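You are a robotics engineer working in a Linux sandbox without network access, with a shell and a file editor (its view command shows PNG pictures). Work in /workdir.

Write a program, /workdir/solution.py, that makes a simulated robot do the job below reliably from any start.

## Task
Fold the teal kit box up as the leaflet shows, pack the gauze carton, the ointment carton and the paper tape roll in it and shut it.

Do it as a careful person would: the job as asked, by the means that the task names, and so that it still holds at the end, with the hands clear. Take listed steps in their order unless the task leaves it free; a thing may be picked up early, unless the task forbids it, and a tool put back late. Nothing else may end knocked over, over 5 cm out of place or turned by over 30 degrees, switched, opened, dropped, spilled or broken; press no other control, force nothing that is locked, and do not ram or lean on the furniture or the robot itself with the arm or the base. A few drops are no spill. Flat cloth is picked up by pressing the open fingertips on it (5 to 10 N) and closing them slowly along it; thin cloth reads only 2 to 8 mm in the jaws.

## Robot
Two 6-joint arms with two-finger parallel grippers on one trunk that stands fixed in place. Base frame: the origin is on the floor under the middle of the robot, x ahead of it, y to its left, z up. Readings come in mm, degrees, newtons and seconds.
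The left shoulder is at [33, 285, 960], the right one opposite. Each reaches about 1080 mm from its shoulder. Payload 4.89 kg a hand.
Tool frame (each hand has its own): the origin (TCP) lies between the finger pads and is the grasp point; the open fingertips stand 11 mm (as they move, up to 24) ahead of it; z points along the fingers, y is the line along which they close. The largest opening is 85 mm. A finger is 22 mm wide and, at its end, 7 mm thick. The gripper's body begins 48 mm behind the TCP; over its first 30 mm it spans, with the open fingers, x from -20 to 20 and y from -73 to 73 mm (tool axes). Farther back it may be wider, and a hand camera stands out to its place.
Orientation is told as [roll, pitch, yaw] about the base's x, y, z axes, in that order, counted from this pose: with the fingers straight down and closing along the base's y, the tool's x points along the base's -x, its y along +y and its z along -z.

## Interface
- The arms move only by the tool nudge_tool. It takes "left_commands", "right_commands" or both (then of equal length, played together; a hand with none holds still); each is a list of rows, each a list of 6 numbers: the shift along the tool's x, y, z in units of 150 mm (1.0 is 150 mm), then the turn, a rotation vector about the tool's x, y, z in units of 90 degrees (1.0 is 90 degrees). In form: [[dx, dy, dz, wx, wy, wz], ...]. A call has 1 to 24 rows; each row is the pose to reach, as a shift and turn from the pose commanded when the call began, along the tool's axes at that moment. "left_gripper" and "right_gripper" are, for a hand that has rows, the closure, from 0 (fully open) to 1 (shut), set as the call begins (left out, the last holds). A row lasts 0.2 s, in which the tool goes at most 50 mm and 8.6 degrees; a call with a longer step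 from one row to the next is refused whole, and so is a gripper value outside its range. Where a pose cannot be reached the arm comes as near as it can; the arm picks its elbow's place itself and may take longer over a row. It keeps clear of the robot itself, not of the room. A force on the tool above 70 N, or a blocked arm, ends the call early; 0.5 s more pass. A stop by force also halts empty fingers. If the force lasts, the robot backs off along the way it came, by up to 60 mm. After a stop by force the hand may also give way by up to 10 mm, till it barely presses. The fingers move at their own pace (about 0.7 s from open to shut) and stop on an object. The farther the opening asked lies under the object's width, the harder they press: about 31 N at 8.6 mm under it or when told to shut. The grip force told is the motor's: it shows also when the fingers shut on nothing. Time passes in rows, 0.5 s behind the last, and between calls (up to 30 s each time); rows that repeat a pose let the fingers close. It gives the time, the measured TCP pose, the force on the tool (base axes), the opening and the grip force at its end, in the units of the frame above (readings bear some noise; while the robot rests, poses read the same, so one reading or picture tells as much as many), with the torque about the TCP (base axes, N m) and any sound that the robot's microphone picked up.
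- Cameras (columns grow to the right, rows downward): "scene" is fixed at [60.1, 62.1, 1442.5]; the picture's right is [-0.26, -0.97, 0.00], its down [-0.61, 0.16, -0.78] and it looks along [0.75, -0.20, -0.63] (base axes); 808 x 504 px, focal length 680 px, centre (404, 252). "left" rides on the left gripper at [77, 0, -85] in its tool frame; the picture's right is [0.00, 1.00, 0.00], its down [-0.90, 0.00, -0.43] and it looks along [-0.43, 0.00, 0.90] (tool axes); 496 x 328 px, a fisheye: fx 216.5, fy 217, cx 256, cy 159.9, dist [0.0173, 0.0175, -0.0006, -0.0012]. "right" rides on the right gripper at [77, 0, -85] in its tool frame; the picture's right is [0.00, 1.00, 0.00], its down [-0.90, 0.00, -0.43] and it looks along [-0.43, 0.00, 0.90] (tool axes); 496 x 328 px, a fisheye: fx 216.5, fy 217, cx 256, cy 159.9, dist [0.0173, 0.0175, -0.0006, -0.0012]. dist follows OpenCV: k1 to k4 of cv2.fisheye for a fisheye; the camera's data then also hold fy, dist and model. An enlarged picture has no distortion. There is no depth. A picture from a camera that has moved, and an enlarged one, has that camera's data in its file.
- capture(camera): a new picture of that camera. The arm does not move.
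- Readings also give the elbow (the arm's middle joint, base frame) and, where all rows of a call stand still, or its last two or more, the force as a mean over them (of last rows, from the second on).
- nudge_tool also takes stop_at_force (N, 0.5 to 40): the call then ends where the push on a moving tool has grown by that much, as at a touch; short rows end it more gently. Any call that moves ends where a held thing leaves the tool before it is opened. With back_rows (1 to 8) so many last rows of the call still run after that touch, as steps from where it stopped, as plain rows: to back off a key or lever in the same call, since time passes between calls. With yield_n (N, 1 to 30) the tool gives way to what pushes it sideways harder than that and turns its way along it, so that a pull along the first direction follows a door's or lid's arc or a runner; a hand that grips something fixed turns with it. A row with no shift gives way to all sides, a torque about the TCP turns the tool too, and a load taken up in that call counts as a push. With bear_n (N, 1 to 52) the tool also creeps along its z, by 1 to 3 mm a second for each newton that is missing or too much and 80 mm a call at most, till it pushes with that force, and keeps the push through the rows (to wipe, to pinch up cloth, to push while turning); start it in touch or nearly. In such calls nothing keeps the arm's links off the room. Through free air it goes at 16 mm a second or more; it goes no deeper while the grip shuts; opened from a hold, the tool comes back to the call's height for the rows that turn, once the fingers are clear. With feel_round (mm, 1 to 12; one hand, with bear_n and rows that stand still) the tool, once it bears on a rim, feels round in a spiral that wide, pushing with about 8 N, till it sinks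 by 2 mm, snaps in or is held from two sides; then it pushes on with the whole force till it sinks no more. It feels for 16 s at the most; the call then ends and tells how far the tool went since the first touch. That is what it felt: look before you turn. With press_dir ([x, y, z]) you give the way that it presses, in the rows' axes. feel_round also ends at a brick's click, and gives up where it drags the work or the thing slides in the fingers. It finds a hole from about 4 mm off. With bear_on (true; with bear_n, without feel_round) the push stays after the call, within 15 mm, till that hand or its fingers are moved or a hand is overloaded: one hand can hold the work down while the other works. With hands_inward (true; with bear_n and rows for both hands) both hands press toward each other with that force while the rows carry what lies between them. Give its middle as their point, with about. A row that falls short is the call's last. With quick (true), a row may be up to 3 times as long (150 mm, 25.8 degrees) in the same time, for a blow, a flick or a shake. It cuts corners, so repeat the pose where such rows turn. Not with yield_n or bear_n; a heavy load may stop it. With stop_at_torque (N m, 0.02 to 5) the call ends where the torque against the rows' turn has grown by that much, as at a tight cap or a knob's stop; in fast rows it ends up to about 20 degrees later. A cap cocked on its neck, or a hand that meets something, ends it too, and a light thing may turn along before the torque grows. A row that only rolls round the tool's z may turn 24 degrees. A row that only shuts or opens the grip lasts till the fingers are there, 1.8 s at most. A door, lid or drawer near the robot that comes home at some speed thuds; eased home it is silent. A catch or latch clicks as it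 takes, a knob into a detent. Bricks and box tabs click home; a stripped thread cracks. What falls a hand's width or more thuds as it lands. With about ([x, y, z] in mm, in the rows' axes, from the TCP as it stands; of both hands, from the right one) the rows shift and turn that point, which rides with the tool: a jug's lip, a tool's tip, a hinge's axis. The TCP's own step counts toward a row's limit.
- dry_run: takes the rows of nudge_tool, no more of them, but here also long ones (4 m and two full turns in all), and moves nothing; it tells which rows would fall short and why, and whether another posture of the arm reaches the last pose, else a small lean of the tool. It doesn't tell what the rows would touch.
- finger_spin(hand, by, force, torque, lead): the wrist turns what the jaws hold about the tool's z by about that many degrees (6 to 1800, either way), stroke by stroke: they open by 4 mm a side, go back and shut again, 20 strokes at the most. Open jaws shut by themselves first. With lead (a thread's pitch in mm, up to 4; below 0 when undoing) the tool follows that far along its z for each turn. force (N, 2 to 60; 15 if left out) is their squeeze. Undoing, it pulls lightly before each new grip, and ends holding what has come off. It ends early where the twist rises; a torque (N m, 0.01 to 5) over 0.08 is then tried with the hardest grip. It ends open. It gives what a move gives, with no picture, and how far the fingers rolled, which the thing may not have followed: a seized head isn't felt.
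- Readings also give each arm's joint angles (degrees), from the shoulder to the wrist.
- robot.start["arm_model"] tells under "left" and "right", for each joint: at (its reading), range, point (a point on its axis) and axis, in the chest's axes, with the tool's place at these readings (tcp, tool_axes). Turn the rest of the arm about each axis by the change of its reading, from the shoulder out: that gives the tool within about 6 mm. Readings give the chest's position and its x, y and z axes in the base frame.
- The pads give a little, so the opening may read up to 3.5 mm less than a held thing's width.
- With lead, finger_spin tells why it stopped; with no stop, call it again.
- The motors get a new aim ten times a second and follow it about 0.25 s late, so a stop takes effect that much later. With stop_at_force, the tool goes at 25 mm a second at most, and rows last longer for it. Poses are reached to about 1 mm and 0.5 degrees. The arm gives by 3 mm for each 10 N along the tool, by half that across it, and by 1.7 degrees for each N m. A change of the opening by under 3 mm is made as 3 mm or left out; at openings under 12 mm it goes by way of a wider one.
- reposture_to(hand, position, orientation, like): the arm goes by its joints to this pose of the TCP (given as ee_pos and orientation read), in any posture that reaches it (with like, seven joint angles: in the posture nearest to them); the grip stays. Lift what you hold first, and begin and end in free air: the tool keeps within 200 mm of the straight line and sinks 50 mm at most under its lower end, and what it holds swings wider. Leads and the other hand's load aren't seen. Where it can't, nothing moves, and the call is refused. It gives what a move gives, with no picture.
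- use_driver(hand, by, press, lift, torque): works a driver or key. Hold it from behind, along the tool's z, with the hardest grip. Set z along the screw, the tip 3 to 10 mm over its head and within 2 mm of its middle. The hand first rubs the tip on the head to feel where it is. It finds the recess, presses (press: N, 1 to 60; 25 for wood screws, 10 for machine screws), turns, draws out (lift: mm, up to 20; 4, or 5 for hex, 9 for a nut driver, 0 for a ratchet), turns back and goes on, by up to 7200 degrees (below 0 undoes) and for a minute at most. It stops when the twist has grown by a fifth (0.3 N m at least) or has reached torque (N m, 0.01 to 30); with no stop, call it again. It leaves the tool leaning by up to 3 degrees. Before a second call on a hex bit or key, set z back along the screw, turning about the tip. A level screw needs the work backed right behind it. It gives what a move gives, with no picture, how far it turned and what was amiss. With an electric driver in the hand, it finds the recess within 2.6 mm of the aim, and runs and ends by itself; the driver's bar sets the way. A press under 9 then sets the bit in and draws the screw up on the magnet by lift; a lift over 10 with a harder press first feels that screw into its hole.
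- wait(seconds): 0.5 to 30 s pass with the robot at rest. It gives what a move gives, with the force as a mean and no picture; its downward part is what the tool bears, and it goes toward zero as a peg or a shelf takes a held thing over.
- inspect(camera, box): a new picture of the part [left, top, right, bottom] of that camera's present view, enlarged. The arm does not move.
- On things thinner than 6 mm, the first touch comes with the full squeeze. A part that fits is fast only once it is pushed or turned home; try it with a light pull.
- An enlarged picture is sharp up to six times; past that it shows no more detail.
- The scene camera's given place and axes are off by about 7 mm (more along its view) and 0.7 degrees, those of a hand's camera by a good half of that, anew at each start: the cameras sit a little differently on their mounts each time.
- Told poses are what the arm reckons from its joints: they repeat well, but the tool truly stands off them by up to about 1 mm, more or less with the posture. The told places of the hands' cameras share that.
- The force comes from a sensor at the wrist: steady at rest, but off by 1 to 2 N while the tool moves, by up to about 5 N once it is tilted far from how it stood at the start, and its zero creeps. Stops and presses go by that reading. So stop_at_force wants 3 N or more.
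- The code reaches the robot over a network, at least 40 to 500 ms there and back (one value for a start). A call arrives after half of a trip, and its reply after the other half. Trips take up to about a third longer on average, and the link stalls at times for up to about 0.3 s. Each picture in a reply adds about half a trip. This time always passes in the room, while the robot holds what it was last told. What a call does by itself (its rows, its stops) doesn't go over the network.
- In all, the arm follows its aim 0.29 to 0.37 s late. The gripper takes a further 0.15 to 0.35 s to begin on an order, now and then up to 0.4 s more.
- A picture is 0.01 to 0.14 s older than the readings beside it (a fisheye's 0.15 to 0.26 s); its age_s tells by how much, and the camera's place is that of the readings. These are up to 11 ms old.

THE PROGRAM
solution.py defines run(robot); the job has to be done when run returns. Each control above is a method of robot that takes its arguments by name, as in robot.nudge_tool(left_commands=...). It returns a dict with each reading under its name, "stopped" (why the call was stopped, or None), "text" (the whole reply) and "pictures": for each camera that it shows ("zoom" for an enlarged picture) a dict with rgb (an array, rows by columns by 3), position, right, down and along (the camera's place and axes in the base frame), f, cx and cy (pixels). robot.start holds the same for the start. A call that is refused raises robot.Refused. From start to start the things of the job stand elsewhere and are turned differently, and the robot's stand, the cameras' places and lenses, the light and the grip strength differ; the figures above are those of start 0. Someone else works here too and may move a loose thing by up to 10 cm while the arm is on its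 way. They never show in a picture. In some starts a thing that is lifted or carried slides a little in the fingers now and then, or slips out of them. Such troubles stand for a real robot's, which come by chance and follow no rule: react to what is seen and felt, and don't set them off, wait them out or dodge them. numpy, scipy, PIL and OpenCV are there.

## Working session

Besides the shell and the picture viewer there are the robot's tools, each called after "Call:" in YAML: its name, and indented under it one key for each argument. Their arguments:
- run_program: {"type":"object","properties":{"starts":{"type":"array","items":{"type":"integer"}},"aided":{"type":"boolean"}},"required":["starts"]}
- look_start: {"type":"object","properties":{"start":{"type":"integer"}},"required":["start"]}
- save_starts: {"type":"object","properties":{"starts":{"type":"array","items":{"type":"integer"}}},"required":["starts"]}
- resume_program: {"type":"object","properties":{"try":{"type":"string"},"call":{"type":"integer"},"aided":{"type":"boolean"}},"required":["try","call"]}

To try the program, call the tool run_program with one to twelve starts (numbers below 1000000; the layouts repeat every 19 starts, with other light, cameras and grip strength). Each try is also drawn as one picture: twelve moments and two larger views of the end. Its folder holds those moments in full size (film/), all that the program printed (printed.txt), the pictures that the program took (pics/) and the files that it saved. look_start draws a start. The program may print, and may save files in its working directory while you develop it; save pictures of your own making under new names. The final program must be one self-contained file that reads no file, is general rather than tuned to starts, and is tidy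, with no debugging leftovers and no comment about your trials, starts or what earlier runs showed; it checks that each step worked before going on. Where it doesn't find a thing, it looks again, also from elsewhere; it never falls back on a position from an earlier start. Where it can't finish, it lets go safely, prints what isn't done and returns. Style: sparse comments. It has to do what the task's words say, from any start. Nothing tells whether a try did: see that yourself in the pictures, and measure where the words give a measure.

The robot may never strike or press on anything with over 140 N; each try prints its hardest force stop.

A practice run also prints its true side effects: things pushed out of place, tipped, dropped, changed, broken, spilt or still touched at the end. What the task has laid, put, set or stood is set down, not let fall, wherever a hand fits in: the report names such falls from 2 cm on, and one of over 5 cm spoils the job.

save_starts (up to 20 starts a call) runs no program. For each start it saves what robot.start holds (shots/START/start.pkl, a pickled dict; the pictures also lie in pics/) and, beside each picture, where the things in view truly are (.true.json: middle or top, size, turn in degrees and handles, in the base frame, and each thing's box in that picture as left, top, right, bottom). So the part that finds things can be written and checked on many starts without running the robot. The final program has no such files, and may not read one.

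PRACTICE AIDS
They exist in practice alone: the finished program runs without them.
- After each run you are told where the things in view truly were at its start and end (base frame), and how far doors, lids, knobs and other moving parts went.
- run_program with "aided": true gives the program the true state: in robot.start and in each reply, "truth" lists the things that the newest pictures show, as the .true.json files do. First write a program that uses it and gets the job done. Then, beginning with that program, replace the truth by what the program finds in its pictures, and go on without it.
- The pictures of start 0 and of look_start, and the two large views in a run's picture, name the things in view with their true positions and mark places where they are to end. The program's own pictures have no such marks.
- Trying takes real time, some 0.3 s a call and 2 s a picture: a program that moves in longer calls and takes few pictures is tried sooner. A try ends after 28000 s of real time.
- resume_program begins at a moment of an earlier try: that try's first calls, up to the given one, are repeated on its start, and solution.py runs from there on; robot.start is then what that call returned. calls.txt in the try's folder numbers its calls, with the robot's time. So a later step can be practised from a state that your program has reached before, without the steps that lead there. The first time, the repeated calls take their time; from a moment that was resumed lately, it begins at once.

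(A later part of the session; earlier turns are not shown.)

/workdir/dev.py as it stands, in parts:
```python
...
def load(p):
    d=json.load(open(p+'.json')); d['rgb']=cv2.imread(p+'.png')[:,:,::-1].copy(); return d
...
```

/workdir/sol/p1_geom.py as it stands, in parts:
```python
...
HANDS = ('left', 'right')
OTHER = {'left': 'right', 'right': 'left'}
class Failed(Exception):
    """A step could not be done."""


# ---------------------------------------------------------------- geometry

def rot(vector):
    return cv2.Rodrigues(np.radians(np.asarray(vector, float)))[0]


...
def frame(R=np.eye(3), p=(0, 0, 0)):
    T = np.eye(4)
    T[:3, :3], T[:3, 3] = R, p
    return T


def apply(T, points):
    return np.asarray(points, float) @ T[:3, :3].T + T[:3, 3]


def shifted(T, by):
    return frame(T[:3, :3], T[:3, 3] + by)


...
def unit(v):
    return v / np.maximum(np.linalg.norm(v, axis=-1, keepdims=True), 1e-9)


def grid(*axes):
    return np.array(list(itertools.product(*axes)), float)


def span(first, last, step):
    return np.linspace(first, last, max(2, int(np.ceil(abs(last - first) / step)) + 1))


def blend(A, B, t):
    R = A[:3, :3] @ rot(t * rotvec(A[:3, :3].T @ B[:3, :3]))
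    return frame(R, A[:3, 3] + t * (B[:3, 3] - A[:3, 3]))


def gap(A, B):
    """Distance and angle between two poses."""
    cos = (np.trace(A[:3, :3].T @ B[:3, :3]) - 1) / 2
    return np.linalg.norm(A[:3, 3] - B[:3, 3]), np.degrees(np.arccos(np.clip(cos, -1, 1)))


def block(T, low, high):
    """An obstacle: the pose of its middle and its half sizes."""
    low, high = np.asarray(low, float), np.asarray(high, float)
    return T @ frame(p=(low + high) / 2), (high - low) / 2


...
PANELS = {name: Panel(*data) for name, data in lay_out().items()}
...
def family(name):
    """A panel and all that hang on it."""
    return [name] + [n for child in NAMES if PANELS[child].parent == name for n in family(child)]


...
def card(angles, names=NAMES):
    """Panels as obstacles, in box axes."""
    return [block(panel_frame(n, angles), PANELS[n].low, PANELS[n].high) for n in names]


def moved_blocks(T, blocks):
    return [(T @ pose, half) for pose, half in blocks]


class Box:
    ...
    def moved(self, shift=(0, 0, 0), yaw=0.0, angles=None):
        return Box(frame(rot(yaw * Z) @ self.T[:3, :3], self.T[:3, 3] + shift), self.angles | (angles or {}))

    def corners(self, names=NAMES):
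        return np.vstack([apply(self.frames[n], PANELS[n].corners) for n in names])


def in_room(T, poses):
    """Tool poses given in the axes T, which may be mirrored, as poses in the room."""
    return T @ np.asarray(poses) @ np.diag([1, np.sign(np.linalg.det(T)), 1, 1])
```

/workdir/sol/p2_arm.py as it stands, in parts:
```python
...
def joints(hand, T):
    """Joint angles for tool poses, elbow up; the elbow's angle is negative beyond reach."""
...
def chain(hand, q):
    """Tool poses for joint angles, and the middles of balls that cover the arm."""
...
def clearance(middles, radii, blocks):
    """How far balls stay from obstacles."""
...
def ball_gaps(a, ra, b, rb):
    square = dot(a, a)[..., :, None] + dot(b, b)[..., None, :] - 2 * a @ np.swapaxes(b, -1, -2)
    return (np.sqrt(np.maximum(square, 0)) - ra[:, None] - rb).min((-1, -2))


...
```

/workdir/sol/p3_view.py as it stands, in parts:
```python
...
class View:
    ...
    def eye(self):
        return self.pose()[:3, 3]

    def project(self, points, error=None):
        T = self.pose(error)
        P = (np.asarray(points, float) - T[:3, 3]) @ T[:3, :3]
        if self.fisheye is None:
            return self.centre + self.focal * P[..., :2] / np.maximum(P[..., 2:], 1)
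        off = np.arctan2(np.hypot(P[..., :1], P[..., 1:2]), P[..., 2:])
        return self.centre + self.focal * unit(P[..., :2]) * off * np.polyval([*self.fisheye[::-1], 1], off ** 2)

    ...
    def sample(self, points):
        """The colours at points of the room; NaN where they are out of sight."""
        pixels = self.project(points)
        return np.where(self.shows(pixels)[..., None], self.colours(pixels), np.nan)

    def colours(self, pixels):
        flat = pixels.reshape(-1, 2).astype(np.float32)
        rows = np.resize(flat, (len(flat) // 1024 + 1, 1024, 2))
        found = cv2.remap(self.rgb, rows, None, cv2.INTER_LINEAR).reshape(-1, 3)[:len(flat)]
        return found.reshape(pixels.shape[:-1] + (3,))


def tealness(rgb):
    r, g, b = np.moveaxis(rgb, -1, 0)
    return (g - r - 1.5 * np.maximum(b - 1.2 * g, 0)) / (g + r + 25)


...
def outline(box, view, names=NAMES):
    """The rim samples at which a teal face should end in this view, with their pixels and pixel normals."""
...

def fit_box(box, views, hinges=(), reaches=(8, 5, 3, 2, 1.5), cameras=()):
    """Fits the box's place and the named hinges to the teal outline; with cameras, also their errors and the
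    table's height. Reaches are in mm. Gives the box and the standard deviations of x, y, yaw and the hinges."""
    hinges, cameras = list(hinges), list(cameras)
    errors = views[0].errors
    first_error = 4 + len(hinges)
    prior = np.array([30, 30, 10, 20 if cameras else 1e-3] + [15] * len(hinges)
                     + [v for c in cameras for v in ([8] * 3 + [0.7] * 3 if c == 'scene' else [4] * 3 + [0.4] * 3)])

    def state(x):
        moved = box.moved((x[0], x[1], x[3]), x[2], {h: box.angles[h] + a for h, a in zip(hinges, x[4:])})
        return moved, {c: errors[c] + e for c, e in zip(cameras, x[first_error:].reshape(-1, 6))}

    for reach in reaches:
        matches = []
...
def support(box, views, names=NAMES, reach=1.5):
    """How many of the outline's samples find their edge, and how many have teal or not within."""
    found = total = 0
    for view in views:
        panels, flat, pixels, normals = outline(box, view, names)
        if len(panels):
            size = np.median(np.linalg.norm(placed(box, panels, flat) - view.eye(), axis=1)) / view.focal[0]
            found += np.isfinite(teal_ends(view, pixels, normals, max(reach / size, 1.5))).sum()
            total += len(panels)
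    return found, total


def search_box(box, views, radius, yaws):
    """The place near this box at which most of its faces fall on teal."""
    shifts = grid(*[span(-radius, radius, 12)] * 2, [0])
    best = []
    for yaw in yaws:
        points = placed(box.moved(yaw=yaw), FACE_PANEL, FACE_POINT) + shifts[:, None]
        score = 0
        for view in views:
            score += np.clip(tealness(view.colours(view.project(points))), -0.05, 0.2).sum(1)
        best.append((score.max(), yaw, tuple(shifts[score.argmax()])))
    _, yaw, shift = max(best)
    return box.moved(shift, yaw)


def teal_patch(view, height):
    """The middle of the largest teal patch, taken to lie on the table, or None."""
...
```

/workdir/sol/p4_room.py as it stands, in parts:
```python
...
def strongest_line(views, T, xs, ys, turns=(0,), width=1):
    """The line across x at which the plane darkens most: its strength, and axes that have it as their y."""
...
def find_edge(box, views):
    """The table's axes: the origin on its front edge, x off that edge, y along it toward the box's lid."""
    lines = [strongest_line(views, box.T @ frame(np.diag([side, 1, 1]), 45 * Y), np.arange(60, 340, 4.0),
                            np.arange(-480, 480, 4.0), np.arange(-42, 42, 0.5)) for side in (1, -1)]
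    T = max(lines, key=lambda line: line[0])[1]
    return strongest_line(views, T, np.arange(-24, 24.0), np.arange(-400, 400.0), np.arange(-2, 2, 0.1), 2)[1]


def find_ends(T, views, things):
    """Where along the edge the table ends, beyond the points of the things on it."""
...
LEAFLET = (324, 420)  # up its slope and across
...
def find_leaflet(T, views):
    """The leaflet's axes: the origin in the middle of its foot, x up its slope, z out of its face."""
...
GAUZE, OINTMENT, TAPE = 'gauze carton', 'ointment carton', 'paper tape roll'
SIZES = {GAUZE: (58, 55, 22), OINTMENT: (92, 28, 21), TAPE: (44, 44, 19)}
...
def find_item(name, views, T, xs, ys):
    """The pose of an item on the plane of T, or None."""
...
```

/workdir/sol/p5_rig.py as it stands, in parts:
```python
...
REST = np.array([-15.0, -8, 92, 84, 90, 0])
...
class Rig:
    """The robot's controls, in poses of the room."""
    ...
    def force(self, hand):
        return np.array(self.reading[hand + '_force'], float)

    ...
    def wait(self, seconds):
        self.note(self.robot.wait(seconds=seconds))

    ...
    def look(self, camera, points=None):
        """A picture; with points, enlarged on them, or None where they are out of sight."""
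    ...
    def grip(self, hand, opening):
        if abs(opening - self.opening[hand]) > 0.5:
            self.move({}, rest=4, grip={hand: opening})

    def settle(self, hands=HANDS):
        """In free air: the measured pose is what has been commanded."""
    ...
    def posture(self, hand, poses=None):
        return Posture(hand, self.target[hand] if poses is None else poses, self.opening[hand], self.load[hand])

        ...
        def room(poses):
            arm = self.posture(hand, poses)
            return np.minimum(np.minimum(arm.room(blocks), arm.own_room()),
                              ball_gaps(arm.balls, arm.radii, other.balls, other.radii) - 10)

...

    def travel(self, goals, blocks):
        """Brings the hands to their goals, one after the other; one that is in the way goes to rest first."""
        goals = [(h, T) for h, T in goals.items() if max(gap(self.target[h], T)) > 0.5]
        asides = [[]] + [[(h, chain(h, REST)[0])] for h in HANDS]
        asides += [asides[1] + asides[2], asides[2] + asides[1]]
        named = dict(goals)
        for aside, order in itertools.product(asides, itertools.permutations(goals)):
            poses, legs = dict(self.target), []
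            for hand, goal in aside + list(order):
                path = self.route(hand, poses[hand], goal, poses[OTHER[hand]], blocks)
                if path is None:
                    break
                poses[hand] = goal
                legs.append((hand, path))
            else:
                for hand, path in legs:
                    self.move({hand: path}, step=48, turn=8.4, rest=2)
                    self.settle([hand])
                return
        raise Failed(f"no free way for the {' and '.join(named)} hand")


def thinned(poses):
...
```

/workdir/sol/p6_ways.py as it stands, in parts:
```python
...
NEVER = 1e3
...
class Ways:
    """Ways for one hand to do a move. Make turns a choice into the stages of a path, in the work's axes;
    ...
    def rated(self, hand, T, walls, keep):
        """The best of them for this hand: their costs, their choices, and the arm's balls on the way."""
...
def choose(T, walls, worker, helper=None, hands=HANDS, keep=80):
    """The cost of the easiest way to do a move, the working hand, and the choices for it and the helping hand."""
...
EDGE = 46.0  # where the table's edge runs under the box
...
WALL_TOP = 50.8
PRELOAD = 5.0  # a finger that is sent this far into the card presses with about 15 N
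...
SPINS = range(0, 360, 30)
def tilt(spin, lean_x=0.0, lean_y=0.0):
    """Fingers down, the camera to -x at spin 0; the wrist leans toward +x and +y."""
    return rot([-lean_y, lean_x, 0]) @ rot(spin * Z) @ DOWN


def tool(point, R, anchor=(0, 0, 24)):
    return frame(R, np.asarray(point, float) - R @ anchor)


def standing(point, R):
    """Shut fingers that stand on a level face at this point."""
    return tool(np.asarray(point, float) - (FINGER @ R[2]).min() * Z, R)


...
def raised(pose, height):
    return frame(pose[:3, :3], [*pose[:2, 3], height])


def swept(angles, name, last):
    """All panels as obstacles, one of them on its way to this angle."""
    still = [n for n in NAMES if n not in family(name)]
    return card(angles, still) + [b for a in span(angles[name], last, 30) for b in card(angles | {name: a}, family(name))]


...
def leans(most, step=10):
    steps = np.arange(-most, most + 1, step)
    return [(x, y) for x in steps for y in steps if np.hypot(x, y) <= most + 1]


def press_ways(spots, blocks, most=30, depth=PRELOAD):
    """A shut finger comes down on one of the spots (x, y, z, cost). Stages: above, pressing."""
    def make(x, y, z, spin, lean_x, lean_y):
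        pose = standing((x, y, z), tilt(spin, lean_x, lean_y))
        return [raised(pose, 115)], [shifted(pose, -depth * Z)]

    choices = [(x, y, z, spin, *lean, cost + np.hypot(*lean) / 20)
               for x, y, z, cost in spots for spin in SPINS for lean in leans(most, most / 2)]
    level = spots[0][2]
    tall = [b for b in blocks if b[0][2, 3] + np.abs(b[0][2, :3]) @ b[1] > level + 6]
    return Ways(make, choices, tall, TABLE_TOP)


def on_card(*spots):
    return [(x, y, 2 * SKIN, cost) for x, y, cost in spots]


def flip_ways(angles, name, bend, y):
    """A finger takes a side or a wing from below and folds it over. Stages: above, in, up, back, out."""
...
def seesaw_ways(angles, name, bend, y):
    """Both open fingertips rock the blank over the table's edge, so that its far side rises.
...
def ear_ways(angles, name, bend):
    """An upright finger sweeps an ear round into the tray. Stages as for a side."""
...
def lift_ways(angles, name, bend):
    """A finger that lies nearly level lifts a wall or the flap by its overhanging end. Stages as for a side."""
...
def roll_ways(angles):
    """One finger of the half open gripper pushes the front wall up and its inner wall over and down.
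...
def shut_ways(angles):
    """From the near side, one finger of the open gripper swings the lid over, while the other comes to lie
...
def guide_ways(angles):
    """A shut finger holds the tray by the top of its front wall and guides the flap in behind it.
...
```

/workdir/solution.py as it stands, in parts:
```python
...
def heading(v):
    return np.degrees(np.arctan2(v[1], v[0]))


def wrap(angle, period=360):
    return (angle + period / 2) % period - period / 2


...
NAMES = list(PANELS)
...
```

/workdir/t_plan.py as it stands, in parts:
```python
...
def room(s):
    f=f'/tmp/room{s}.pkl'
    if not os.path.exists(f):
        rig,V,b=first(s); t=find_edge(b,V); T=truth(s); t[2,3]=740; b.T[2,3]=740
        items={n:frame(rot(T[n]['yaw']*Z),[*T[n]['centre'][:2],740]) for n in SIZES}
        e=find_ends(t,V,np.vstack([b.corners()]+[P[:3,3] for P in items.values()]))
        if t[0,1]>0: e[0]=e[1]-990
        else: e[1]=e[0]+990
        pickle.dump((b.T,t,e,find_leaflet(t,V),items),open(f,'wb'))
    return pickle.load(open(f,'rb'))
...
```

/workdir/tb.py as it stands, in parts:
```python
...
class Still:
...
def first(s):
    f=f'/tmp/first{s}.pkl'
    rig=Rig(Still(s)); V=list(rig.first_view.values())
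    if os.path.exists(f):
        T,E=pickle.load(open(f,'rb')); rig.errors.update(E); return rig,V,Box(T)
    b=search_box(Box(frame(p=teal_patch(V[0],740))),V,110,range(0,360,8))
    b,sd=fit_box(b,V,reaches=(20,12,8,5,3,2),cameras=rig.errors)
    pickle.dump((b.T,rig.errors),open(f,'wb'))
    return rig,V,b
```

```bash
cd /workdir && python - <<'E'
s=open('sol/p4_room.py').read()
s=s.replace('''    """The table's axes: the origin on its front edge, x off that edge, y along it toward the box's lid."""''','''    """The table's axes: the origin on its front edge, x off that edge, y along it away from the robot."""''')
s=s.replace('''    return strongest_line(views, T, np.arange(-24, 24.0), np.arange(-400, 400.0), np.arange(-2, 2, 0.1), 2)[1]
''','''    T = strongest_line(views, T, np.arange(-24, 24.0), np.arange(-400, 400.0), np.arange(-2, 2, 0.1), 2)[1]
    return T @ np.diag([1, np.sign(T[:3, 1] @ T[:3, 3]), 1, 1])
''')
open('sol/p4_room.py','w').write(s)
s=open('sol/p3_view.py').read()
s=s.replace("def fit_box(box, views, hinges=(), reaches=(8, 5, 3, 2, 1.5), cameras=()):","def fit_box(box, views, hinges=(), reaches=(8, 5, 3, 2, 1.5), cameras=(), height=1e-3):")
s=s.replace('''    """Fits the box's place and the named hinges to the teal outline; with cameras, also their errors and the
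    table's height. Reaches are in mm. Gives the box and the standard deviations of x, y, yaw and the hinges."""''','''    """Fits the box's place, the named hinges and the named cameras' errors to the teal outline. Reaches are in mm;
    height tells how unsure the table's is. Gives the box and the standard deviations of x, y, yaw and the hinges."""''')
s=s.replace("20 if cameras else 1e-3]","height]")
s=s.replace('''    """How many of the outline's samples find their edge, and how many have teal or not within."""''','''    """How many of the outline's samples find their edge, and how many there are."""''')
s=s.replace("            score += np.clip(tealness(view.colours(view.project(points))), -0.05, 0.2).sum(1)","            score += np.nan_to_num(np.clip(tealness(view.sample(points)), -0.05, 0.2), nan=0.08).sum(1)")
s=s.replace('''def search_box(''','''def scan_hinge(box, views, name, angles):
    """The box with that angle of a hinge at which most of its panels' outline is found."""
    def merit(tried):
        found, total = support(tried, views, reach=2.5)
        return found - 0.6 * (total - found)

    return max((box.moved(angles={name: angle}) for angle in angles), key=merit)


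def search_box(''')
open('sol/p3_view.py','w').write(s)
s=open('tb.py').read()
s=s.replace("cameras=rig.errors)","cameras=rig.errors,height=20)")
open('tb.py','w').write(s)
s=open('sol/p6_ways.py').read()
s=s.replace('''def press_ways(spots, blocks, most=30, depth=PRELOAD):
    """A shut finger comes down on one of the spots (x, y, z, cost). Stages: above, pressing."""
    def make(x, y, z, spin, lean_x, lean_y):
        pose = standing((x, y, z), tilt(spin, lean_x, lean_y))
        return [raised(pose, 115)], [shifted(pose, -depth * Z)]
''','''def press_ways(spots, blocks, most=30, strokes=(np.eye(4),)):
    """A shut finger comes down on one of the spots (x, y, z, cost), and may drag the card by these motions.
    Stages: above, touching, dragging."""
    def make(x, y, z, spin, lean_x, lean_y):
        pose = standing((x, y, z), tilt(spin, lean_x, lean_y))
        return [raised(pose, 115)], [pose], [stroke @ pose for stroke in strokes]
''')
s=s.replace('''def on_card(''','''def look_ways(target, distance, most=30):
    """The hand's camera gets the target into the clear part of its picture."""
    def make(spin, lean_x, lean_y):
        return [[tool(target, tilt(spin, lean_x, lean_y), np.array([77, 0, -85]) + distance * unit(np.array([-0.1, 0, 1])))]]

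    return Ways(make, [(spin, *lean, np.hypot(*lean) / 20) for spin in SPINS for lean in leans(most, most / 2)])


def on_card(''')
open('sol/p6_ways.py','w').write(s)
E
rm -f /tmp/room*.pkl
cat > sol/p7_bench.py <<'E'
# ---------------------------------------------------------------- knowing where things are

TYPICAL_HEIGHT = 740.0  # of a table; a first guess only
TABLE_DEPTH = 550.0


class Bench:
    """The table with the box and the items on it, as last seen."""

    def __init__(self, robot):
        self.rig = Rig(robot)
        self.box = self.table = self.ends = self.leaflet = None
        self.items = {}

    def survey(self):
        rig = self.rig
        views = list(rig.first_view.values())
        self.find_blank(views)
        self.find_room(views)
        for hand in HANDS:
            rig.grip(hand, 0)
        for hand in HANDS:
            rig.travel({OTHER[hand]: chain(OTHER[hand], REST)[0]}, self.obstacles(margin=40))
            views += self.look_round(hand, apply(self.box.T, 55 * Y), (400, 400, 400, 260))
        rig.travel({h: chain(h, REST)[0] for h in HANDS}, self.obstacles(margin=40))
        views += [rig.look('scene'), rig.look('scene', self.box.corners()) or rig.look('scene')]
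        self.box = fit_box(self.box, views, cameras=rig.errors, height=20)[0]
        self.find_room(views)
        self.feel_height()
        self.box = fit_box(self.box, views, reaches=(3, 2, 1.5), cameras=rig.errors)[0]
        self.find_room(views)

    def find_blank(self, views):
        for _ in range(2):
            for view in views:
                middle = teal_patch(view, TYPICAL_HEIGHT)
                if middle is None:
                    continue
                for error in self.rig.errors.values():
                    error[:] = 0
                box = search_box(Box(frame(p=middle)), views, 110, range(0, 360, 8))
                self.box = fit_box(box, views, reaches=(20, 12, 8, 5, 3, 2), cameras=self.rig.errors, height=20)[0]
                found, total = support(self.box, views, reach=4)
                if found > max(80, 0.5 * total):
                    return
            self.rig.move({h: shifted(self.rig.target[h], 80 * Z) for h in HANDS}, step=25, rest=2)
            views[:] = [self.rig.look(camera) for camera in self.rig.errors]
        raise Failed('the flat box was not found')

    def find_room(self, views):
        self.table = find_edge(self.box, views)
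        self.face_edge()
        self.leaflet = find_leaflet(self.table, views)
        for name in SIZES:
            self.items[name] = find_item(name, views, self.table, *self.raster())
        things = [self.box.corners()] + [pose[:3, 3] + [[-20], [20]] * self.table[:3, 1] for pose in self.seen().values()]
        self.ends = find_ends(self.table, views, np.vstack(things))

    def raster(self):
        return np.arange(-TABLE_DEPTH - 20, 60, 3.0), np.arange(-640, 640, 3.0)

    def seen(self):
        return {name: pose for name, pose in self.items.items() if pose is not None}

    def face_edge(self):
        """Makes the box's x point off the table's edge, and names its sides accordingly."""
        if self.box.T[:3, 0] @ self.table[:3, 0] < 0:
            swap = {'near': 'far', 'far': 'near'}
            self.box = Box(self.box.T @ np.diag([-1, 1, 1, 1]),
                           {' '.join(swap.get(w, w) for w in n.split()): a for n, a in self.box.angles.items()})

    def walls(self, margin=0.0, but=None):
        """What the arms keep away from, other than the table's top and the box."""
        T, end = self.table, self.ends[1]
        return [block(T, (-900, -2000, -700), (margin - TABLE_DEPTH, 2000, 1500)),
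                block(T, (-900, -2000, 230 - margin), (margin - TABLE_DEPTH + 70, 2000, 380 + margin)),
                block(T, (-900, end - margin / 2, -700), (1500, end + 300, 1500)),
                block(self.leaflet, (0, -LEAFLET[1] / 2 - 8, -40), (LEAFLET[0] + 5, LEAFLET[1] / 2 + 8, 3 + margin))
                ] + [item_block(name, pose, -10) for name, pose in self.seen().items() if name != but]

    def obstacles(self, margin=0.0):
        top = block(self.table, (-TABLE_DEPTH, self.ends[0] - 100, -60), (0, self.ends[1], margin))
        return self.walls(margin) + [top] + moved_blocks(self.box.T, card(self.box.angles))

    def look_round(self, hand, target, distances):
        """Pictures of a place from poses that differ as much as they can."""
        rig, poses, views = self.rig, [self.rig.target[hand]], []
        for distance in distances:
            ways = look_ways(target, distance)
            costs, choices, _, _ = ways.rated(hand, np.eye(4), self.obstacles(margin=40), 300)
            easy = [ways.make(*choice)[0][0] for cost, choice in zip(costs, choices) if cost < costs[0] + 6]
            easy = [pose for pose in easy if abs(joints(hand, pose)[5]) < 120]
            if easy:
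                poses.append(max(easy, key=lambda P: min(gap(P, Q)[1] + 100 * np.linalg.norm(P[:3, 2] - Q[:3, 2])
                                                         for Q in poses[-2:])))
        for pose in sorted(poses[1:], key=lambda P: joints(hand, P)[5]):
            try:
                rig.travel({hand: pose}, self.obstacles(margin=40))
            except NoWay:
                continue
            views.append(rig.look(hand))
        return views

    def plan(self, worker, helper=None, T=None, but=None, hands=HANDS):
        """Chooses hands and ways. Gives the hands with a function each that tells its stages in the room."""
        cost, hand, *choices = choose(self.box.T if T is None else T, self.walls(but=but), worker, helper, hands)
        if hand is None:
            raise NoWay('the arms cannot reach that')
        return [(h, ways, choice) for h, ways, choice in zip((hand, OTHER[hand]), (worker, helper), choices) if ways]

    def stages(self, part):
        _, ways, choice = part
        return [in_room(self.box.T, stage) for stage in ways.make(*choice)]

    def approach(self, worker, helper=None):
        """Brings the hands over the box for a move and looks again from there. Gives each hand and its stages."""
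        for _ in range(4):
            parts, before = self.plan(worker, helper), self.box.T
            self.rig.travel({part[0]: self.stages(part)[0][0] for part in parts}, self.obstacles(),
                            {hand: ways.opening for hand, ways, _ in parts})
            self.locate()
            distance, angle = gap(before, self.box.T)
            if distance < 12 and angle < 5:
                return [value for part in parts for value in (part[0], self.stages(part))]
        raise Failed('the box does not stay in its place')

    def pictures(self, points):
        views = [self.rig.look(camera, points) for camera in self.rig.errors]
        return [view for view in views if view]

    def locate(self, hinges=(), scan=None):
        """Looks where the box is and how the named hinges stand; the first of them may be anywhere in scan."""
        views = self.pictures(self.box.corners())
        for attempt in range(3):
            box = self.box
            if attempt:
                box = search_box(box, views, 130, range(-30, 31, 6))
            box = fit_box(box, views, reaches=(20, 12, 8, 5) if attempt else (10, 6, 3))[0]
            if scan is not None:
                box = scan_hinge(box, views, hinges[0], scan)
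            box, spread = fit_box(box, views, hinges, reaches=(5, 3, 2, 1.5))
            found, total = support(box, views)
            self.report(box, spread, hinges, found, total, attempt)
            if found > max(40, 0.55 * total) and spread[:3].max() < 0.8 and spread.max() < 2:
                self.box = box
                return
            if attempt != 1 or found > 0.55 * total:
                views = self.better_pictures()
        raise Failed('the box was not found again')

    def report(self, *_):
        pass

    def better_pictures(self):
        """From higher up and other sides, with the arms out of the scene camera's way."""
        rig, views = self.rig, []
        for hand in HANDS:
            rig.travel({OTHER[hand]: chain(OTHER[hand], REST)[0]}, self.obstacles(margin=40))
            views += self.look_round(hand, apply(self.box.T, 40 * Y), (340, 300))
        rig.travel({h: chain(h, REST)[0] for h in HANDS}, self.obstacles(margin=40))
        return views + [rig.look('scene')]

    def feel_height(self):
        """Touches the box's base to learn the table's height."""
        rig = self.rig
        (part,) = self.plan(press_ways(on_card((0, 0, 0), (-30, 0, 1)), [], most=10))
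        hand, (above, touch, _) = part[0], self.stages(part)
        rig.travel({hand: above[0]}, self.obstacles())
        rig.move({hand: shifted(touch[0], 14 * Z)}, step=20, rest=2)
        if not rig.move({hand: shifted(touch[0], -14 * Z)}, step=1.5, stop_at_force=6):
            raise Failed('the finger did not meet the box')
        rise = rig.pose(hand)[2, 3] - 0.3 - touch[0][2, 3]
        rig.move({hand: above[0]}, step=20, rest=2)
        self.box = self.box.moved(rise * Z)

    def press(self, poses, force=15.0):
        """Sets shut fingers down at these poses, and corrects their depth till they bear about that force."""
        rig = self.rig
        rig.move({h: shifted(pose, 12 * Z) for h, pose in poses.items()}, step=20, rest=3)
        idle = {h: rig.force(h)[2] for h in poses}
        depths = dict.fromkeys(poses, PRELOAD * force / 15)
        for _ in range(4):
            rig.move({h: shifted(pose, -depths[h] * Z) for h, pose in poses.items()}, step=5, rest=3)
            missing = {h: force - (rig.force(h)[2] - idle[h]) for h in poses}
            if max(map(abs, missing.values())) < 3.5:
                return depths
            depths = {h: depths[h] + np.clip(0.25 * missing[h], -4, 2.5) for h in poses}
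        raise Failed('a finger does not bear on the box as it should')

    def lift_off(self, hands, height=115.0):
        rig = self.rig
        level = self.table[2, 3] + height
        rig.move({h: shifted(rig.target[h], max(level - rig.target[h][2, 3], 0) * Z) for h in hands}, step=15, rest=2)


def item_block(name, pose, margin=0.0):
    half = np.array(SIZES[name]) * [0.5, 0.5, 1] + margin
    return block(pose, half * [-1, -1, 0], half)
E
python - <<'E'
s=open('/workdir/sol/p1_geom.py').read()
s=s.replace('''    """A step could not be done."""
''','''    """A step could not be done."""


class NoWay(Failed):
    """No motion was found; nothing has moved."""
''')
open('/workdir/sol/p1_geom.py','w').write(s)
s=open('/workdir/sol/p5_rig.py').read()
s=s.replace('''    def travel(self, goals, blocks):
        """Brings the hands to their goals, one after the other; one that is in the way goes to rest first."""
''','''    def travel(self, goals, blocks, openings=None):
        """Brings the hands to their goals, one after the other; one that is in the way goes to rest first."""
        for hand, opening in (openings or {}).items():
            self.grip(hand, min(opening, self.opening[hand]))
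        for hand in HANDS:
            idle, other = hand not in goals, OTHER[hand]
            if idle and other in goals:
                arms = self.posture(hand), self.posture(other, goals[other])
                if ball_gaps(arms[0].balls, arms[0].radii, arms[1].balls, arms[1].radii) < 130:
                    goals = goals | {hand: chain(hand, REST)[0]}
''')
s=s.replace('''                    self.settle([hand])
                return
        raise Failed(f"no free way''','''                    self.settle([hand])
                for hand, opening in (openings or {}).items():
                    self.grip(hand, opening)
                return
        raise NoWay(f"no free way''')
open('/workdir/sol/p5_rig.py','w').write(s)
E
cat > sol/p8_job.py <<'E'
# ---------------------------------------------------------------- the job

# How far a crease is bent at first, and between which angles it should come to rest.
BENDS = {'side': (154, 85, 92), 'ear': (154, 88, 104), 'wing': (162, 92, 106), 'flap': (112, 52, 68)}
SPRING = 0.6  # the share of a bend that stays after it has been held for a while
EARS = ('far front ear', 'near front ear', 'far back ear', 'near back ear')
TRAY_STEPS = ('far side', 'near side', *EARS, 'front', 'inner')
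LID_STEPS = ('back', 'far wing', 'near wing', 'flap')
AT_REST = {'side': 88, 'ear': 93, 'front': 48, 'inner': 90, 'back': 30, 'wing': 98, 'flap': 58}


def kind(name):
    return name.split()[-1]


def ways_for(name, angles, bend=None):
    """The ways of the working and of the helping hand for the step that folds this panel."""
    bend = bend or BENDS.get(kind(name), (90,))[0]
    x, y = np.sign(PANELS[name].corners[0, :2])
    if name == 'lid':
        return shut_ways(angles), guide_ways(angles)
    if name == 'inner':
        return roll_ways(angles), press_ways(on_card((0, 25, 0), (0, 42, 1)), swept(angles, 'front', 90))
    if kind(name) in ('side', 'wing'):
        y = 0 if kind(name) == 'side' else 204
        worker = flip_ways(angles | {'back': 0, 'lid': 0}, name, bend, y)
        if x < 0 and angles[name] < 45:
            return worker, seesaw_ways(angles, name, bend, y)
        spots = (0, y, 0), (-20 * x, y, 1)
    elif kind(name) == 'ear':
        worker, spots = ear_ways(angles, name, bend), ((-10 * x, -20 * y, 0), (-35 * x, -35 * y, 1.5))
    else:
        worker = lift_ways(angles, name, bend)
        spots = ((0, 215, 0), (-10, 190, 1)) if name == 'flap' else ((10, 5 * y, 0), (0, -22 * y, 1))
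    return worker, press_ways(on_card(*spots), swept(angles, name, bend))


def after(name, angles):
    """How the hinges usually stand after the step that folds this panel."""
    more = {'side': dict.fromkeys(family(name)[1:], -26), 'inner': {'front': 90, 'top': 90}, 'wing': {'back': 0, 'lid': 0}}
    return angles | {name: AT_REST.get(kind(name), 90)} | more.get(kind(name), {})


class Job(Bench):
    def __init__(self, robot):
        super().__init__(robot)
        self.bends = {k: bend for k, (bend, _, _) in BENDS.items()}

    def station(self, along, direction):
        """The box's pose at a place along the table's edge, with its lid away from the robot or toward it."""
        return self.table @ frame(np.diag([1, direction, 1]), (-EDGE, along, 0))

    def direction(self):
        return np.sign(self.box.T[:3, 1] @ self.table[:3, 1])

    def along(self):
        return apply(np.linalg.inv(self.table), self.box.T[:3, 3])[1]

    def best_station(self, steps, direction):
        """The place along the edge at which the arms do these steps most easily."""
        angles, moves = self.box.angles, []
        for name in steps:
            moves.append(ways_for(name, angles))
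            angles = after(name, angles)
        low, high = sorted((-100 * direction, 270 * direction))
        places = np.arange(self.ends[0] - low, self.ends[1] - high, 20.0)
        walls = self.walls()[:4]
        costs = np.full(len(places), NEVER)
        for k, along in enumerate(places):
            total, T = 0, self.station(along, direction)
            for move in reversed(moves):
                total += choose(T, walls, *move, keep=40)[0]
                if total >= NEVER:
                    break
            costs[k] = total
        if costs.min() >= NEVER:
            raise NoWay(f'no place on the table suits the step for the {steps[0]}')
        padded = np.pad(np.minimum(costs, costs.min() + 40), 1, constant_values=costs.min() + 40)
        smooth = np.convolve(padded, [0.3, 0.4, 0.3], 'valid') + NEVER * (costs >= NEVER)
        smooth += np.abs(places - self.along()) / 60
        smooth += [15 * len(self.in_the_way([self.station(along, direction)])) for along in places]
        self.report_station(steps, places, costs, smooth)
        return self.station(places[smooth.argmin()], direction)

    def report_station(self, *_):
        pass

    def in_the_way(self, poses, margin=70.0):
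        """The items that lie nearer than that to the box at any of these poses."""
        blocks = [b for T in poses for b in moved_blocks(T, card(self.box.angles))]
        return [name for name, pose in self.seen().items()
                if clearance(apply(pose, item_balls(name)[:, :3]), item_balls(name)[:, 3], blocks) < margin]

    def misplacement(self, goal):
        """How far the box is off this pose, across the table's edge and along it."""
        marks = [(0, -130, 0), (0, 290, 0)]
        off = (apply(self.box.T, marks) - apply(goal, marks)) @ self.table[:3, :2]
        return np.abs(off).max(0)

    def drag(self, goal):
        """Slides the flat blank to this pose with a finger on its base and one on its lid."""
        rig = self.rig
        for _ in range(12):
            across, along = self.misplacement(goal)
            if across < 4 and along < 12:
                return
            distance, angle = gap(self.box.T, goal)
            share = min(1.1, 110 / max(distance, 1), 22 / max(angle, 1))
            strokes = [blend(np.eye(4), np.linalg.inv(self.box.T) @ goal, t * share) for t in np.linspace(0, 1, 6)[1:]]
            ways = []
            for y in (-45, 232):
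                spots = [(x, y + d, abs(x) / 15 + abs(d) / 15) for x in (0, -35, -70) for d in (0, -40 * np.sign(y))
                         if apply(np.linalg.inv(self.table) @ self.box.T, (x, y + d, 0))[0] < -20]
                ways.append(press_ways(on_card(*spots[:2]), card(self.box.angles), strokes=strokes))
            first, first_stages, second, second_stages = self.approach(*ways)
            stages = {first: first_stages, second: second_stages}
            depths = self.press({h: s[1][0] for h, s in stages.items()}, force=10)
            rig.move({h: [shifted(pose, -depths[h] * Z) for pose in s[2]] for h, s in stages.items()}, step=8, rest=2)
            self.lift_off(HANDS)
            self.box = Box(self.box.T @ blend(np.eye(4), strokes[-1], 0.9), self.box.angles)
            self.locate()
        raise Failed('the blank could not be slid to the edge')

    def crease(self, name):
        """Bends a panel past its angle and holds it there, so that it springs back to where it should stand."""
        _, low, high = BENDS[kind(name)]
        bend = self.bends[kind(name)]
        for _ in range(4):
            self.fold(name, bend, hold=10)
            angle = self.box.angles[name]
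            if angle > 0.6 * low:
                bend = min(bend + np.clip(((low + high) / 2 - angle) / SPRING, -10, 14), 174)
                self.bends[kind(name)] = bend
            if angle >= low:
                return
        raise Failed(f'the {name} does not stay folded')

    def fold(self, name, bend, hold=0):
        """One hand holds the box down while the other bends a panel and lets it go again."""
        rig, angles = self.rig, self.box.angles
        ways = ways_for(name, angles, bend)
        worker, (_, outside, start, up, back, out), helper, stages = self.approach(*ways)
        if ways[1].opening:
            _, down, tilted, flat, off = stages
            rig.move({helper: down}, rest=1)
            rig.move({helper: tilted, worker: outside}, turn=3, rest=1)
            rig.move({worker: start}, step=8, rest=1)
            rig.move({helper: flat}, turn=3, rest=1)
        else:
            self.press({helper: stages[1][0]})
            rig.move({worker: outside}, step=18, rest=1)
            rig.move({worker: start})
            off = stages[0]
        rig.move({worker: up}, step=6, rest=1)
        if hold:
            rig.wait(hold)
        rig.move({worker: back})
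        rig.move({worker: out}, step=15)
        rig.move({helper: off}, step=15, rest=2)
        self.box = Box(self.box.T, after(name, angles))
        loose = [n for n in family(name) if kind(n) in ('ear', kind(name))] + ['back', 'lid'] * (name in LID_STEPS[1:])
        self.locate(loose + ['lid'] * (name == 'back'), scan=range(-10, 121, 5))

    def fold_tray(self):
        self.drag(self.best_station(TRAY_STEPS, self.direction()))
        for name in TRAY_STEPS[:6]:
            self.crease(name)
        self.fold('front', 90)
        self.roll_over()

    def roll_over(self):
        """Rolls the inner wall over the ears and presses its tabs into their slots."""
        rig = self.rig
        rig.heard = ''
        worker, (_, over, down, pinch, out), helper, stages = self.approach(*ways_for('inner', self.box.angles))
        self.press({helper: stages[1][0]})
        rig.move({worker: over[0]}, step=18, rest=1)
        rig.move({worker: over}, step=6)
        rig.move({worker: down}, step=4, rest=1)
        for pose, opening in zip(pinch, (28, 18, 0)):
            rig.move({worker: pose}, step=2, rest=3, grip={worker: opening})
        rig.move({worker: out[0]}, rest=3, grip={worker: 30})
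        rig.move({worker: out, helper: stages[0]}, rest=2)
        self.box = Box(self.box.T, after('inner', self.box.angles))
        hand, (above, touch, _) = self.approach(press_ways([(0, -70.5, WALL_TOP, 0)], card(self.box.angles), most=8))
        self.press({hand: touch[0]}, force=18)
        rig.move({hand: above}, step=15, rest=2)
        print('heard', rig.heard)


def item_balls(name):
    """Balls that cover an item, in its own axes."""
    length, width, height = SIZES[name]
    if name == TAPE:
        return np.array([(*(13 * rot(turn * Z)[0, :2]), height / 2, 9.5) for turn in range(0, 360, 45)])
    spots = grid(span(10 - length / 2, length / 2 - 10, 14), span(10 - width / 2, width / 2 - 10, 14), [height / 2])
    return np.c_[spots, np.full(len(spots), 10.5)]
E
cat > t_st.py <<'E'
exec(open('t_plan.py').read().split("def steps")[0])
def job(s):
    B,t,e,L,items=room(s); j=Job(Still(s)); j.table,j.ends,j.leaflet,j.items=t,e,L,items; j.box=Box(B); j.face_edge(); return j
def rs(self,steps,places,costs,smooth):
    ok=places[costs<NEVER]; print(f'  {steps[0]}: ok {ok.min():.0f}..{ok.max():.0f} ({len(ok)}) best {places[smooth.argmin()]:.0f} cost {costs[smooth.argmin()]:.0f}',end='')
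Job.report_station=rs
if __name__=='__main__':
  for s in map(int,sys.argv[1:]):
    j=job(s); t0=time.time(); print(s,f'at {j.along():.0f} d{j.direction():.0f}',end='')
    for steps,d in ((TRAY_STEPS,j.direction()),(LID_STEPS,1),(('lid',),1)):
        try:
            T=j.best_station(steps,d); print(' way',''.join(n[0] for n in j.in_the_way([T])),end='')
        except NoWay as e: print('  NO',steps[0],end='')
        A=j.box.angles
        for n in steps: A=after(n,A)
        j.box=Box(T,A)
    print(' ',round(time.time()-t0),'s')
E
sed -i 's/        if t\[0,1\]>0: e\[0\]=e\[1\]-990/        e[0]=e[1]-990/; /else: e\[1\]=e\[0\]+990/d' t_plan.py
export OMP_NUM_THREADS=1 OPENBLAS_NUM_THREADS=1; (python -W ignore t_st.py 0 1 2 3 4 5 6 7 8 9 > /tmp/o1 2>&1 & python -W ignore t_st.py 10 11 12 13 14 15 16 17 18 >/tmp/o2 2>&1; wait; cat /tmp/o1 /tmp/o2)
```

```text
0 at -47 d1  far side: ok -127..133 (14) best -87 cost 20 way   back: ok -327..-47 (15) best -107 cost 17 way   lid: ok -327..173 (26) best -107 cost 4 way   25 s
1 at 44 d-1  far side: ok -184..136 (17) best 96 cost 24 way   back: ok -354..-14 (18) best -94 cost 21 way   lid: ok -254..166 (22) best -94 cost 5 way   30 s
2 at -46 d1  far side: ok -65..75 (8) best -5 cost 23 way g  back: ok -385..-105 (15) best -225 cost 17 way p  lid: ok -165..-65 (6) best -85 cost 6 way   25 s
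3 at 45 d-1  far side: ok -261..-41 (12) best -121 cost 23 way   back: ok -311..-111 (5) best -131 cost 38 way   lid: ok -191..69 (14) best -71 cost 1 way   28 s
4 at -41 d1  far side: ok -132..68 (11) best -12 cost 23 way o  back: ok -412..-92 (17) best -112 cost 25 way   lid: ok -332..88 (22) best -112 cost 5 way   25 s
5 at -46 d1  far side: ok -33..127 (9) best 67 cost 26 way g  back: ok -353..-33 (17) best -133 cost 25 way   lid: ok -153..147 (16) best -93 cost 6 way   21 s
6 at -38 d1  far side: ok -109..-29 (5) best -69 cost 27 way p  back: ok -349..-189 (9) best -289 cost 19 way p  lid: ok -189..-69 (7) best -89 cost 4 way   25 s
7 at -45 d1  far side: ok -56..104 (9) best 4 cost 34 way   back: ok -376..-56 (17) best -116 cost 28 way   lid: ok -176..124 (16) best -76 cost 3 way   17 s
8 at -42 d1  far side: ok -203..-3 (11) best -183 cost 33 way   back: ok -483..-163 (17) best -243 cost 21 way   lid: ok -403..37 (23) best -243 cost 5 way   24 s
9 at -45 d1  far side: ok 3..63 (3) best 3 cost 42 way   back: ok -277..-77 (8) best -157 cost 29 way   lid: ok -157..103 (14) best -37 cost 1 way   11 s
10 at -43 d1  far side: ok -148..132 (15) best -28 cost 19 way g  back: ok -368..-68 (16) best -128 cost 17 way   lid: ok -368..152 (27) best -248 cost 2 way   28 s
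11 at -45 d1  far side: ok -54..126 (10) best 66 cost 23 way o  back: ok -354..-14 (18) best -114 cost 21 way   lid: ok -274..166 (23) best -114 cost 5 way   20 s
12 at -40 d1  NO far side  back: ok -399..-399 (1) best -399 cost 39 way   lid: ok -179..-39 (8) best -119 cost 4 way   28 s
13 at -39 d1  far side: ok -133..67 (11) best -73 cost 24 way   back: ok -413..-93 (17) best -193 cost 21 way   lid: ok -333..87 (22) best -193 cost 5 way   19 s
14 at -41 d1  far side: ok -68..12 (5) best -28 cost 27 way g  back: ok -348..-148 (11) best -268 cost 18 way p  lid: ok -168..-28 (8) best -88 cost 5 way   23 s
15 at -43 d1  far side: ok -140..120 (14) best -20 cost 19 way g  back: ok -360..-60 (16) best -120 cost 17 way   lid: ok -360..160 (27) best -120 cost 4 way   28 s
16 at -37 d1  far side: ok 18..58 (2) best 18 cost 42 way g  back: ok -262..-82 (10) best -142 cost 29 way   lid: ok -142..98 (13) best -22 cost 1 way   13 s
17 at -44 d1  far side: ok -168..12 (10) best -68 cost 23 way   back: ok -448..-128 (17) best -228 cost 21 way   lid: ok -388..52 (23) best -228 cost 5 way   24 s
18 at 38 d-1  far side: ok -148..-148 (1) best -148 cost 38 way p  NO back  lid: ok -178..-38 (8) best -118 cost 4 way   27 s
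```

```bash
cd /workdir && cat > sol/d_hooks.py <<'E'


# ---- dev hooks
import pickle,time
np.set_printoptions(suppress=True,precision=1,linewidth=200)
TRUTH={}
class Spy:
    def __init__(s,r): s.r=r; s.n=0; s.start=r.start; s.take(r.start); s.Refused=r.Refused
    def take(s,d):
        t=d.get('truth') or []
        if isinstance(t,dict): t=t.get('things',t)
        for x in t: TRUTH[x['name']]=x
        return d
    def __getattr__(s,name):
        def call(**k):
            s.n+=1; d=s.take(getattr(s.r,name)(**k))
            if d.get('stopped') and 'as was asked' not in d['stopped']: print('  STOP',s.n,d['stopped'][:60])
            for l in d['text'].splitlines():
                if l.startswith('heard'): print('  ',s.n,l[:50])
            return d
        return call
def true_angles(box):
    near,far=('right','left') if np.linalg.det(box.T)>0 else ('left','right')
    key={'front':'front wall','top':'wall top','inner':'inner wall','back':'back wall','lid':'lid'}
    out={}
    for n in NAMES[1:]:
        k=key.get(n,n.replace('near',near).replace('far',far).replace('wing','lid wing'))
        t=TRUTH.get('teal kit box '+k) if n!='flap' else next((v for m,v in TRUTH.items() if 'flap' in m),None)
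        if t and 'now' in t: out[n]=t['now']
    return out
def short(n): return ''.join(w[0] for w in n.split()) if ' ' in n else n
VERBOSE=True
def _report(self,box,spread,hinges,found,total,attempt):
    if not (hinges or attempt or found<0.7*total or VERBOSE): return
    t=TRUTH.get('teal kit box'); A=true_angles(box) if t else {}
    e=f"err {box.T[:2,3]-t['centre'][:2]} {wrap(heading(box.T[:3,1])-90-t['yaw']):.1f}" if t else ''
    L=np.linalg.inv(self.table)@box.T
    print(f' {self.rig.robot.n} see{attempt or ""} {L[0,3]:.0f},{L[1,3]:.0f},{wrap(heading(L[:3,0])):.1f}',e,f'{found}/{total} sd{spread.max():.1f}',*[f"{short(h)}={box.angles[h]:.0f}"+(f"({A[h]:.0f})" if h in A else '') for h in hinges])
Bench.report=_report
def _rs(self,steps,places,costs,smooth):
    ok=places[costs<NEVER]; print(f'{steps[0]}: ok {ok.min():.0f}..{ok.max():.0f} best {places[smooth.argmin()]:.0f} cost {costs[smooth.argmin()]:.0f}')
Job.report_station=_rs
STATES={}
def dump(j): return dict(T=j.box.T,angles=j.box.angles,table=j.table,ends=j.ends,leaflet=j.leaflet,items=j.items,errors=j.rig.errors,bends=j.bends,opening=j.rig.opening,target=j.rig.target)
def plain(v): return {k:plain(x) for k,x in v.items()} if isinstance(v,dict) else np.round(v,5).tolist() if v is not None else None
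def restore(j,d):
    j.box=Box(np.array(d['T']),d['angles']); j.table=np.array(d['table']); j.ends=d['ends']; j.leaflet=np.array(d['leaflet'])
    j.items={k:None if v is None else np.array(v) for k,v in d['items'].items()}; j.bends=d['bends']; j.rig.opening.update(d['opening'])
    for k,v in d['errors'].items(): j.rig.errors[k][:]=v
def traced(cls,name):
    f=getattr(cls,name)
    def g(self,*a,**k):
        STATES[self.rig.robot.n]=plain(dump(self)) if self.table is not None else None
        pickle.dump(STATES,open('states.pkl','wb'))
        print(f'#{self.rig.robot.n} {name}',*[x if isinstance(x,str) else round(x) for x in a if isinstance(x,(str,int,float))])
        return f(self,*a,**k)
    setattr(cls,name,g)
for _n in ('drag','fold','roll_over','carry','pack','shut','park','fetch','push_in'):
    if hasattr(Job,_n): traced(Job,_n)
E
cat > mk.py <<'E'
import sys,glob,pickle
# mk.py main.py [RUN CALL]  -> solution.py
s=''.join(open(p).read() for p in sorted(glob.glob('sol/p[1-8]*.py')))+open('sol/d_hooks.py').read()
if len(sys.argv)>2:
    S=pickle.load(open(glob.glob(f'runs/{sys.argv[2]}*/states.pkl')[0],'rb')); s+=f'\nSTATE={S[int(sys.argv[3])]!r}\nFIRST={sys.argv[3]}\n'
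else: s+='\nSTATE=None\nFIRST=0\n'
s+='''
def run(robot):
    import traceback
    r=Spy(robot); j=Job(r); r.n+=FIRST
    if STATE: restore(j,STATE)
    try:
'''+''.join('        '+l+'\n' for l in sys.argv[1].split(';;'))+'''    except Exception: print(traceback.format_exc()[-500:]); robot.capture(camera='scene')
    STATES[r.n]=plain(dump(j)); pickle.dump(STATES,open('states.pkl','wb')); print('#',r.n,'end',{short(k):round(v) for k,v in true_angles(j.box).items()})
'''
open('solution.py','w').write(s)
E
python mk.py "j.survey();;print(j.table[:3,3],j.ends,{n[0]:(P[:2,3]-TRUTH[n]['centre'][:2]) for n,P in j.seen().items()});;j.fold_tray()"
```

```text
(no output)
```

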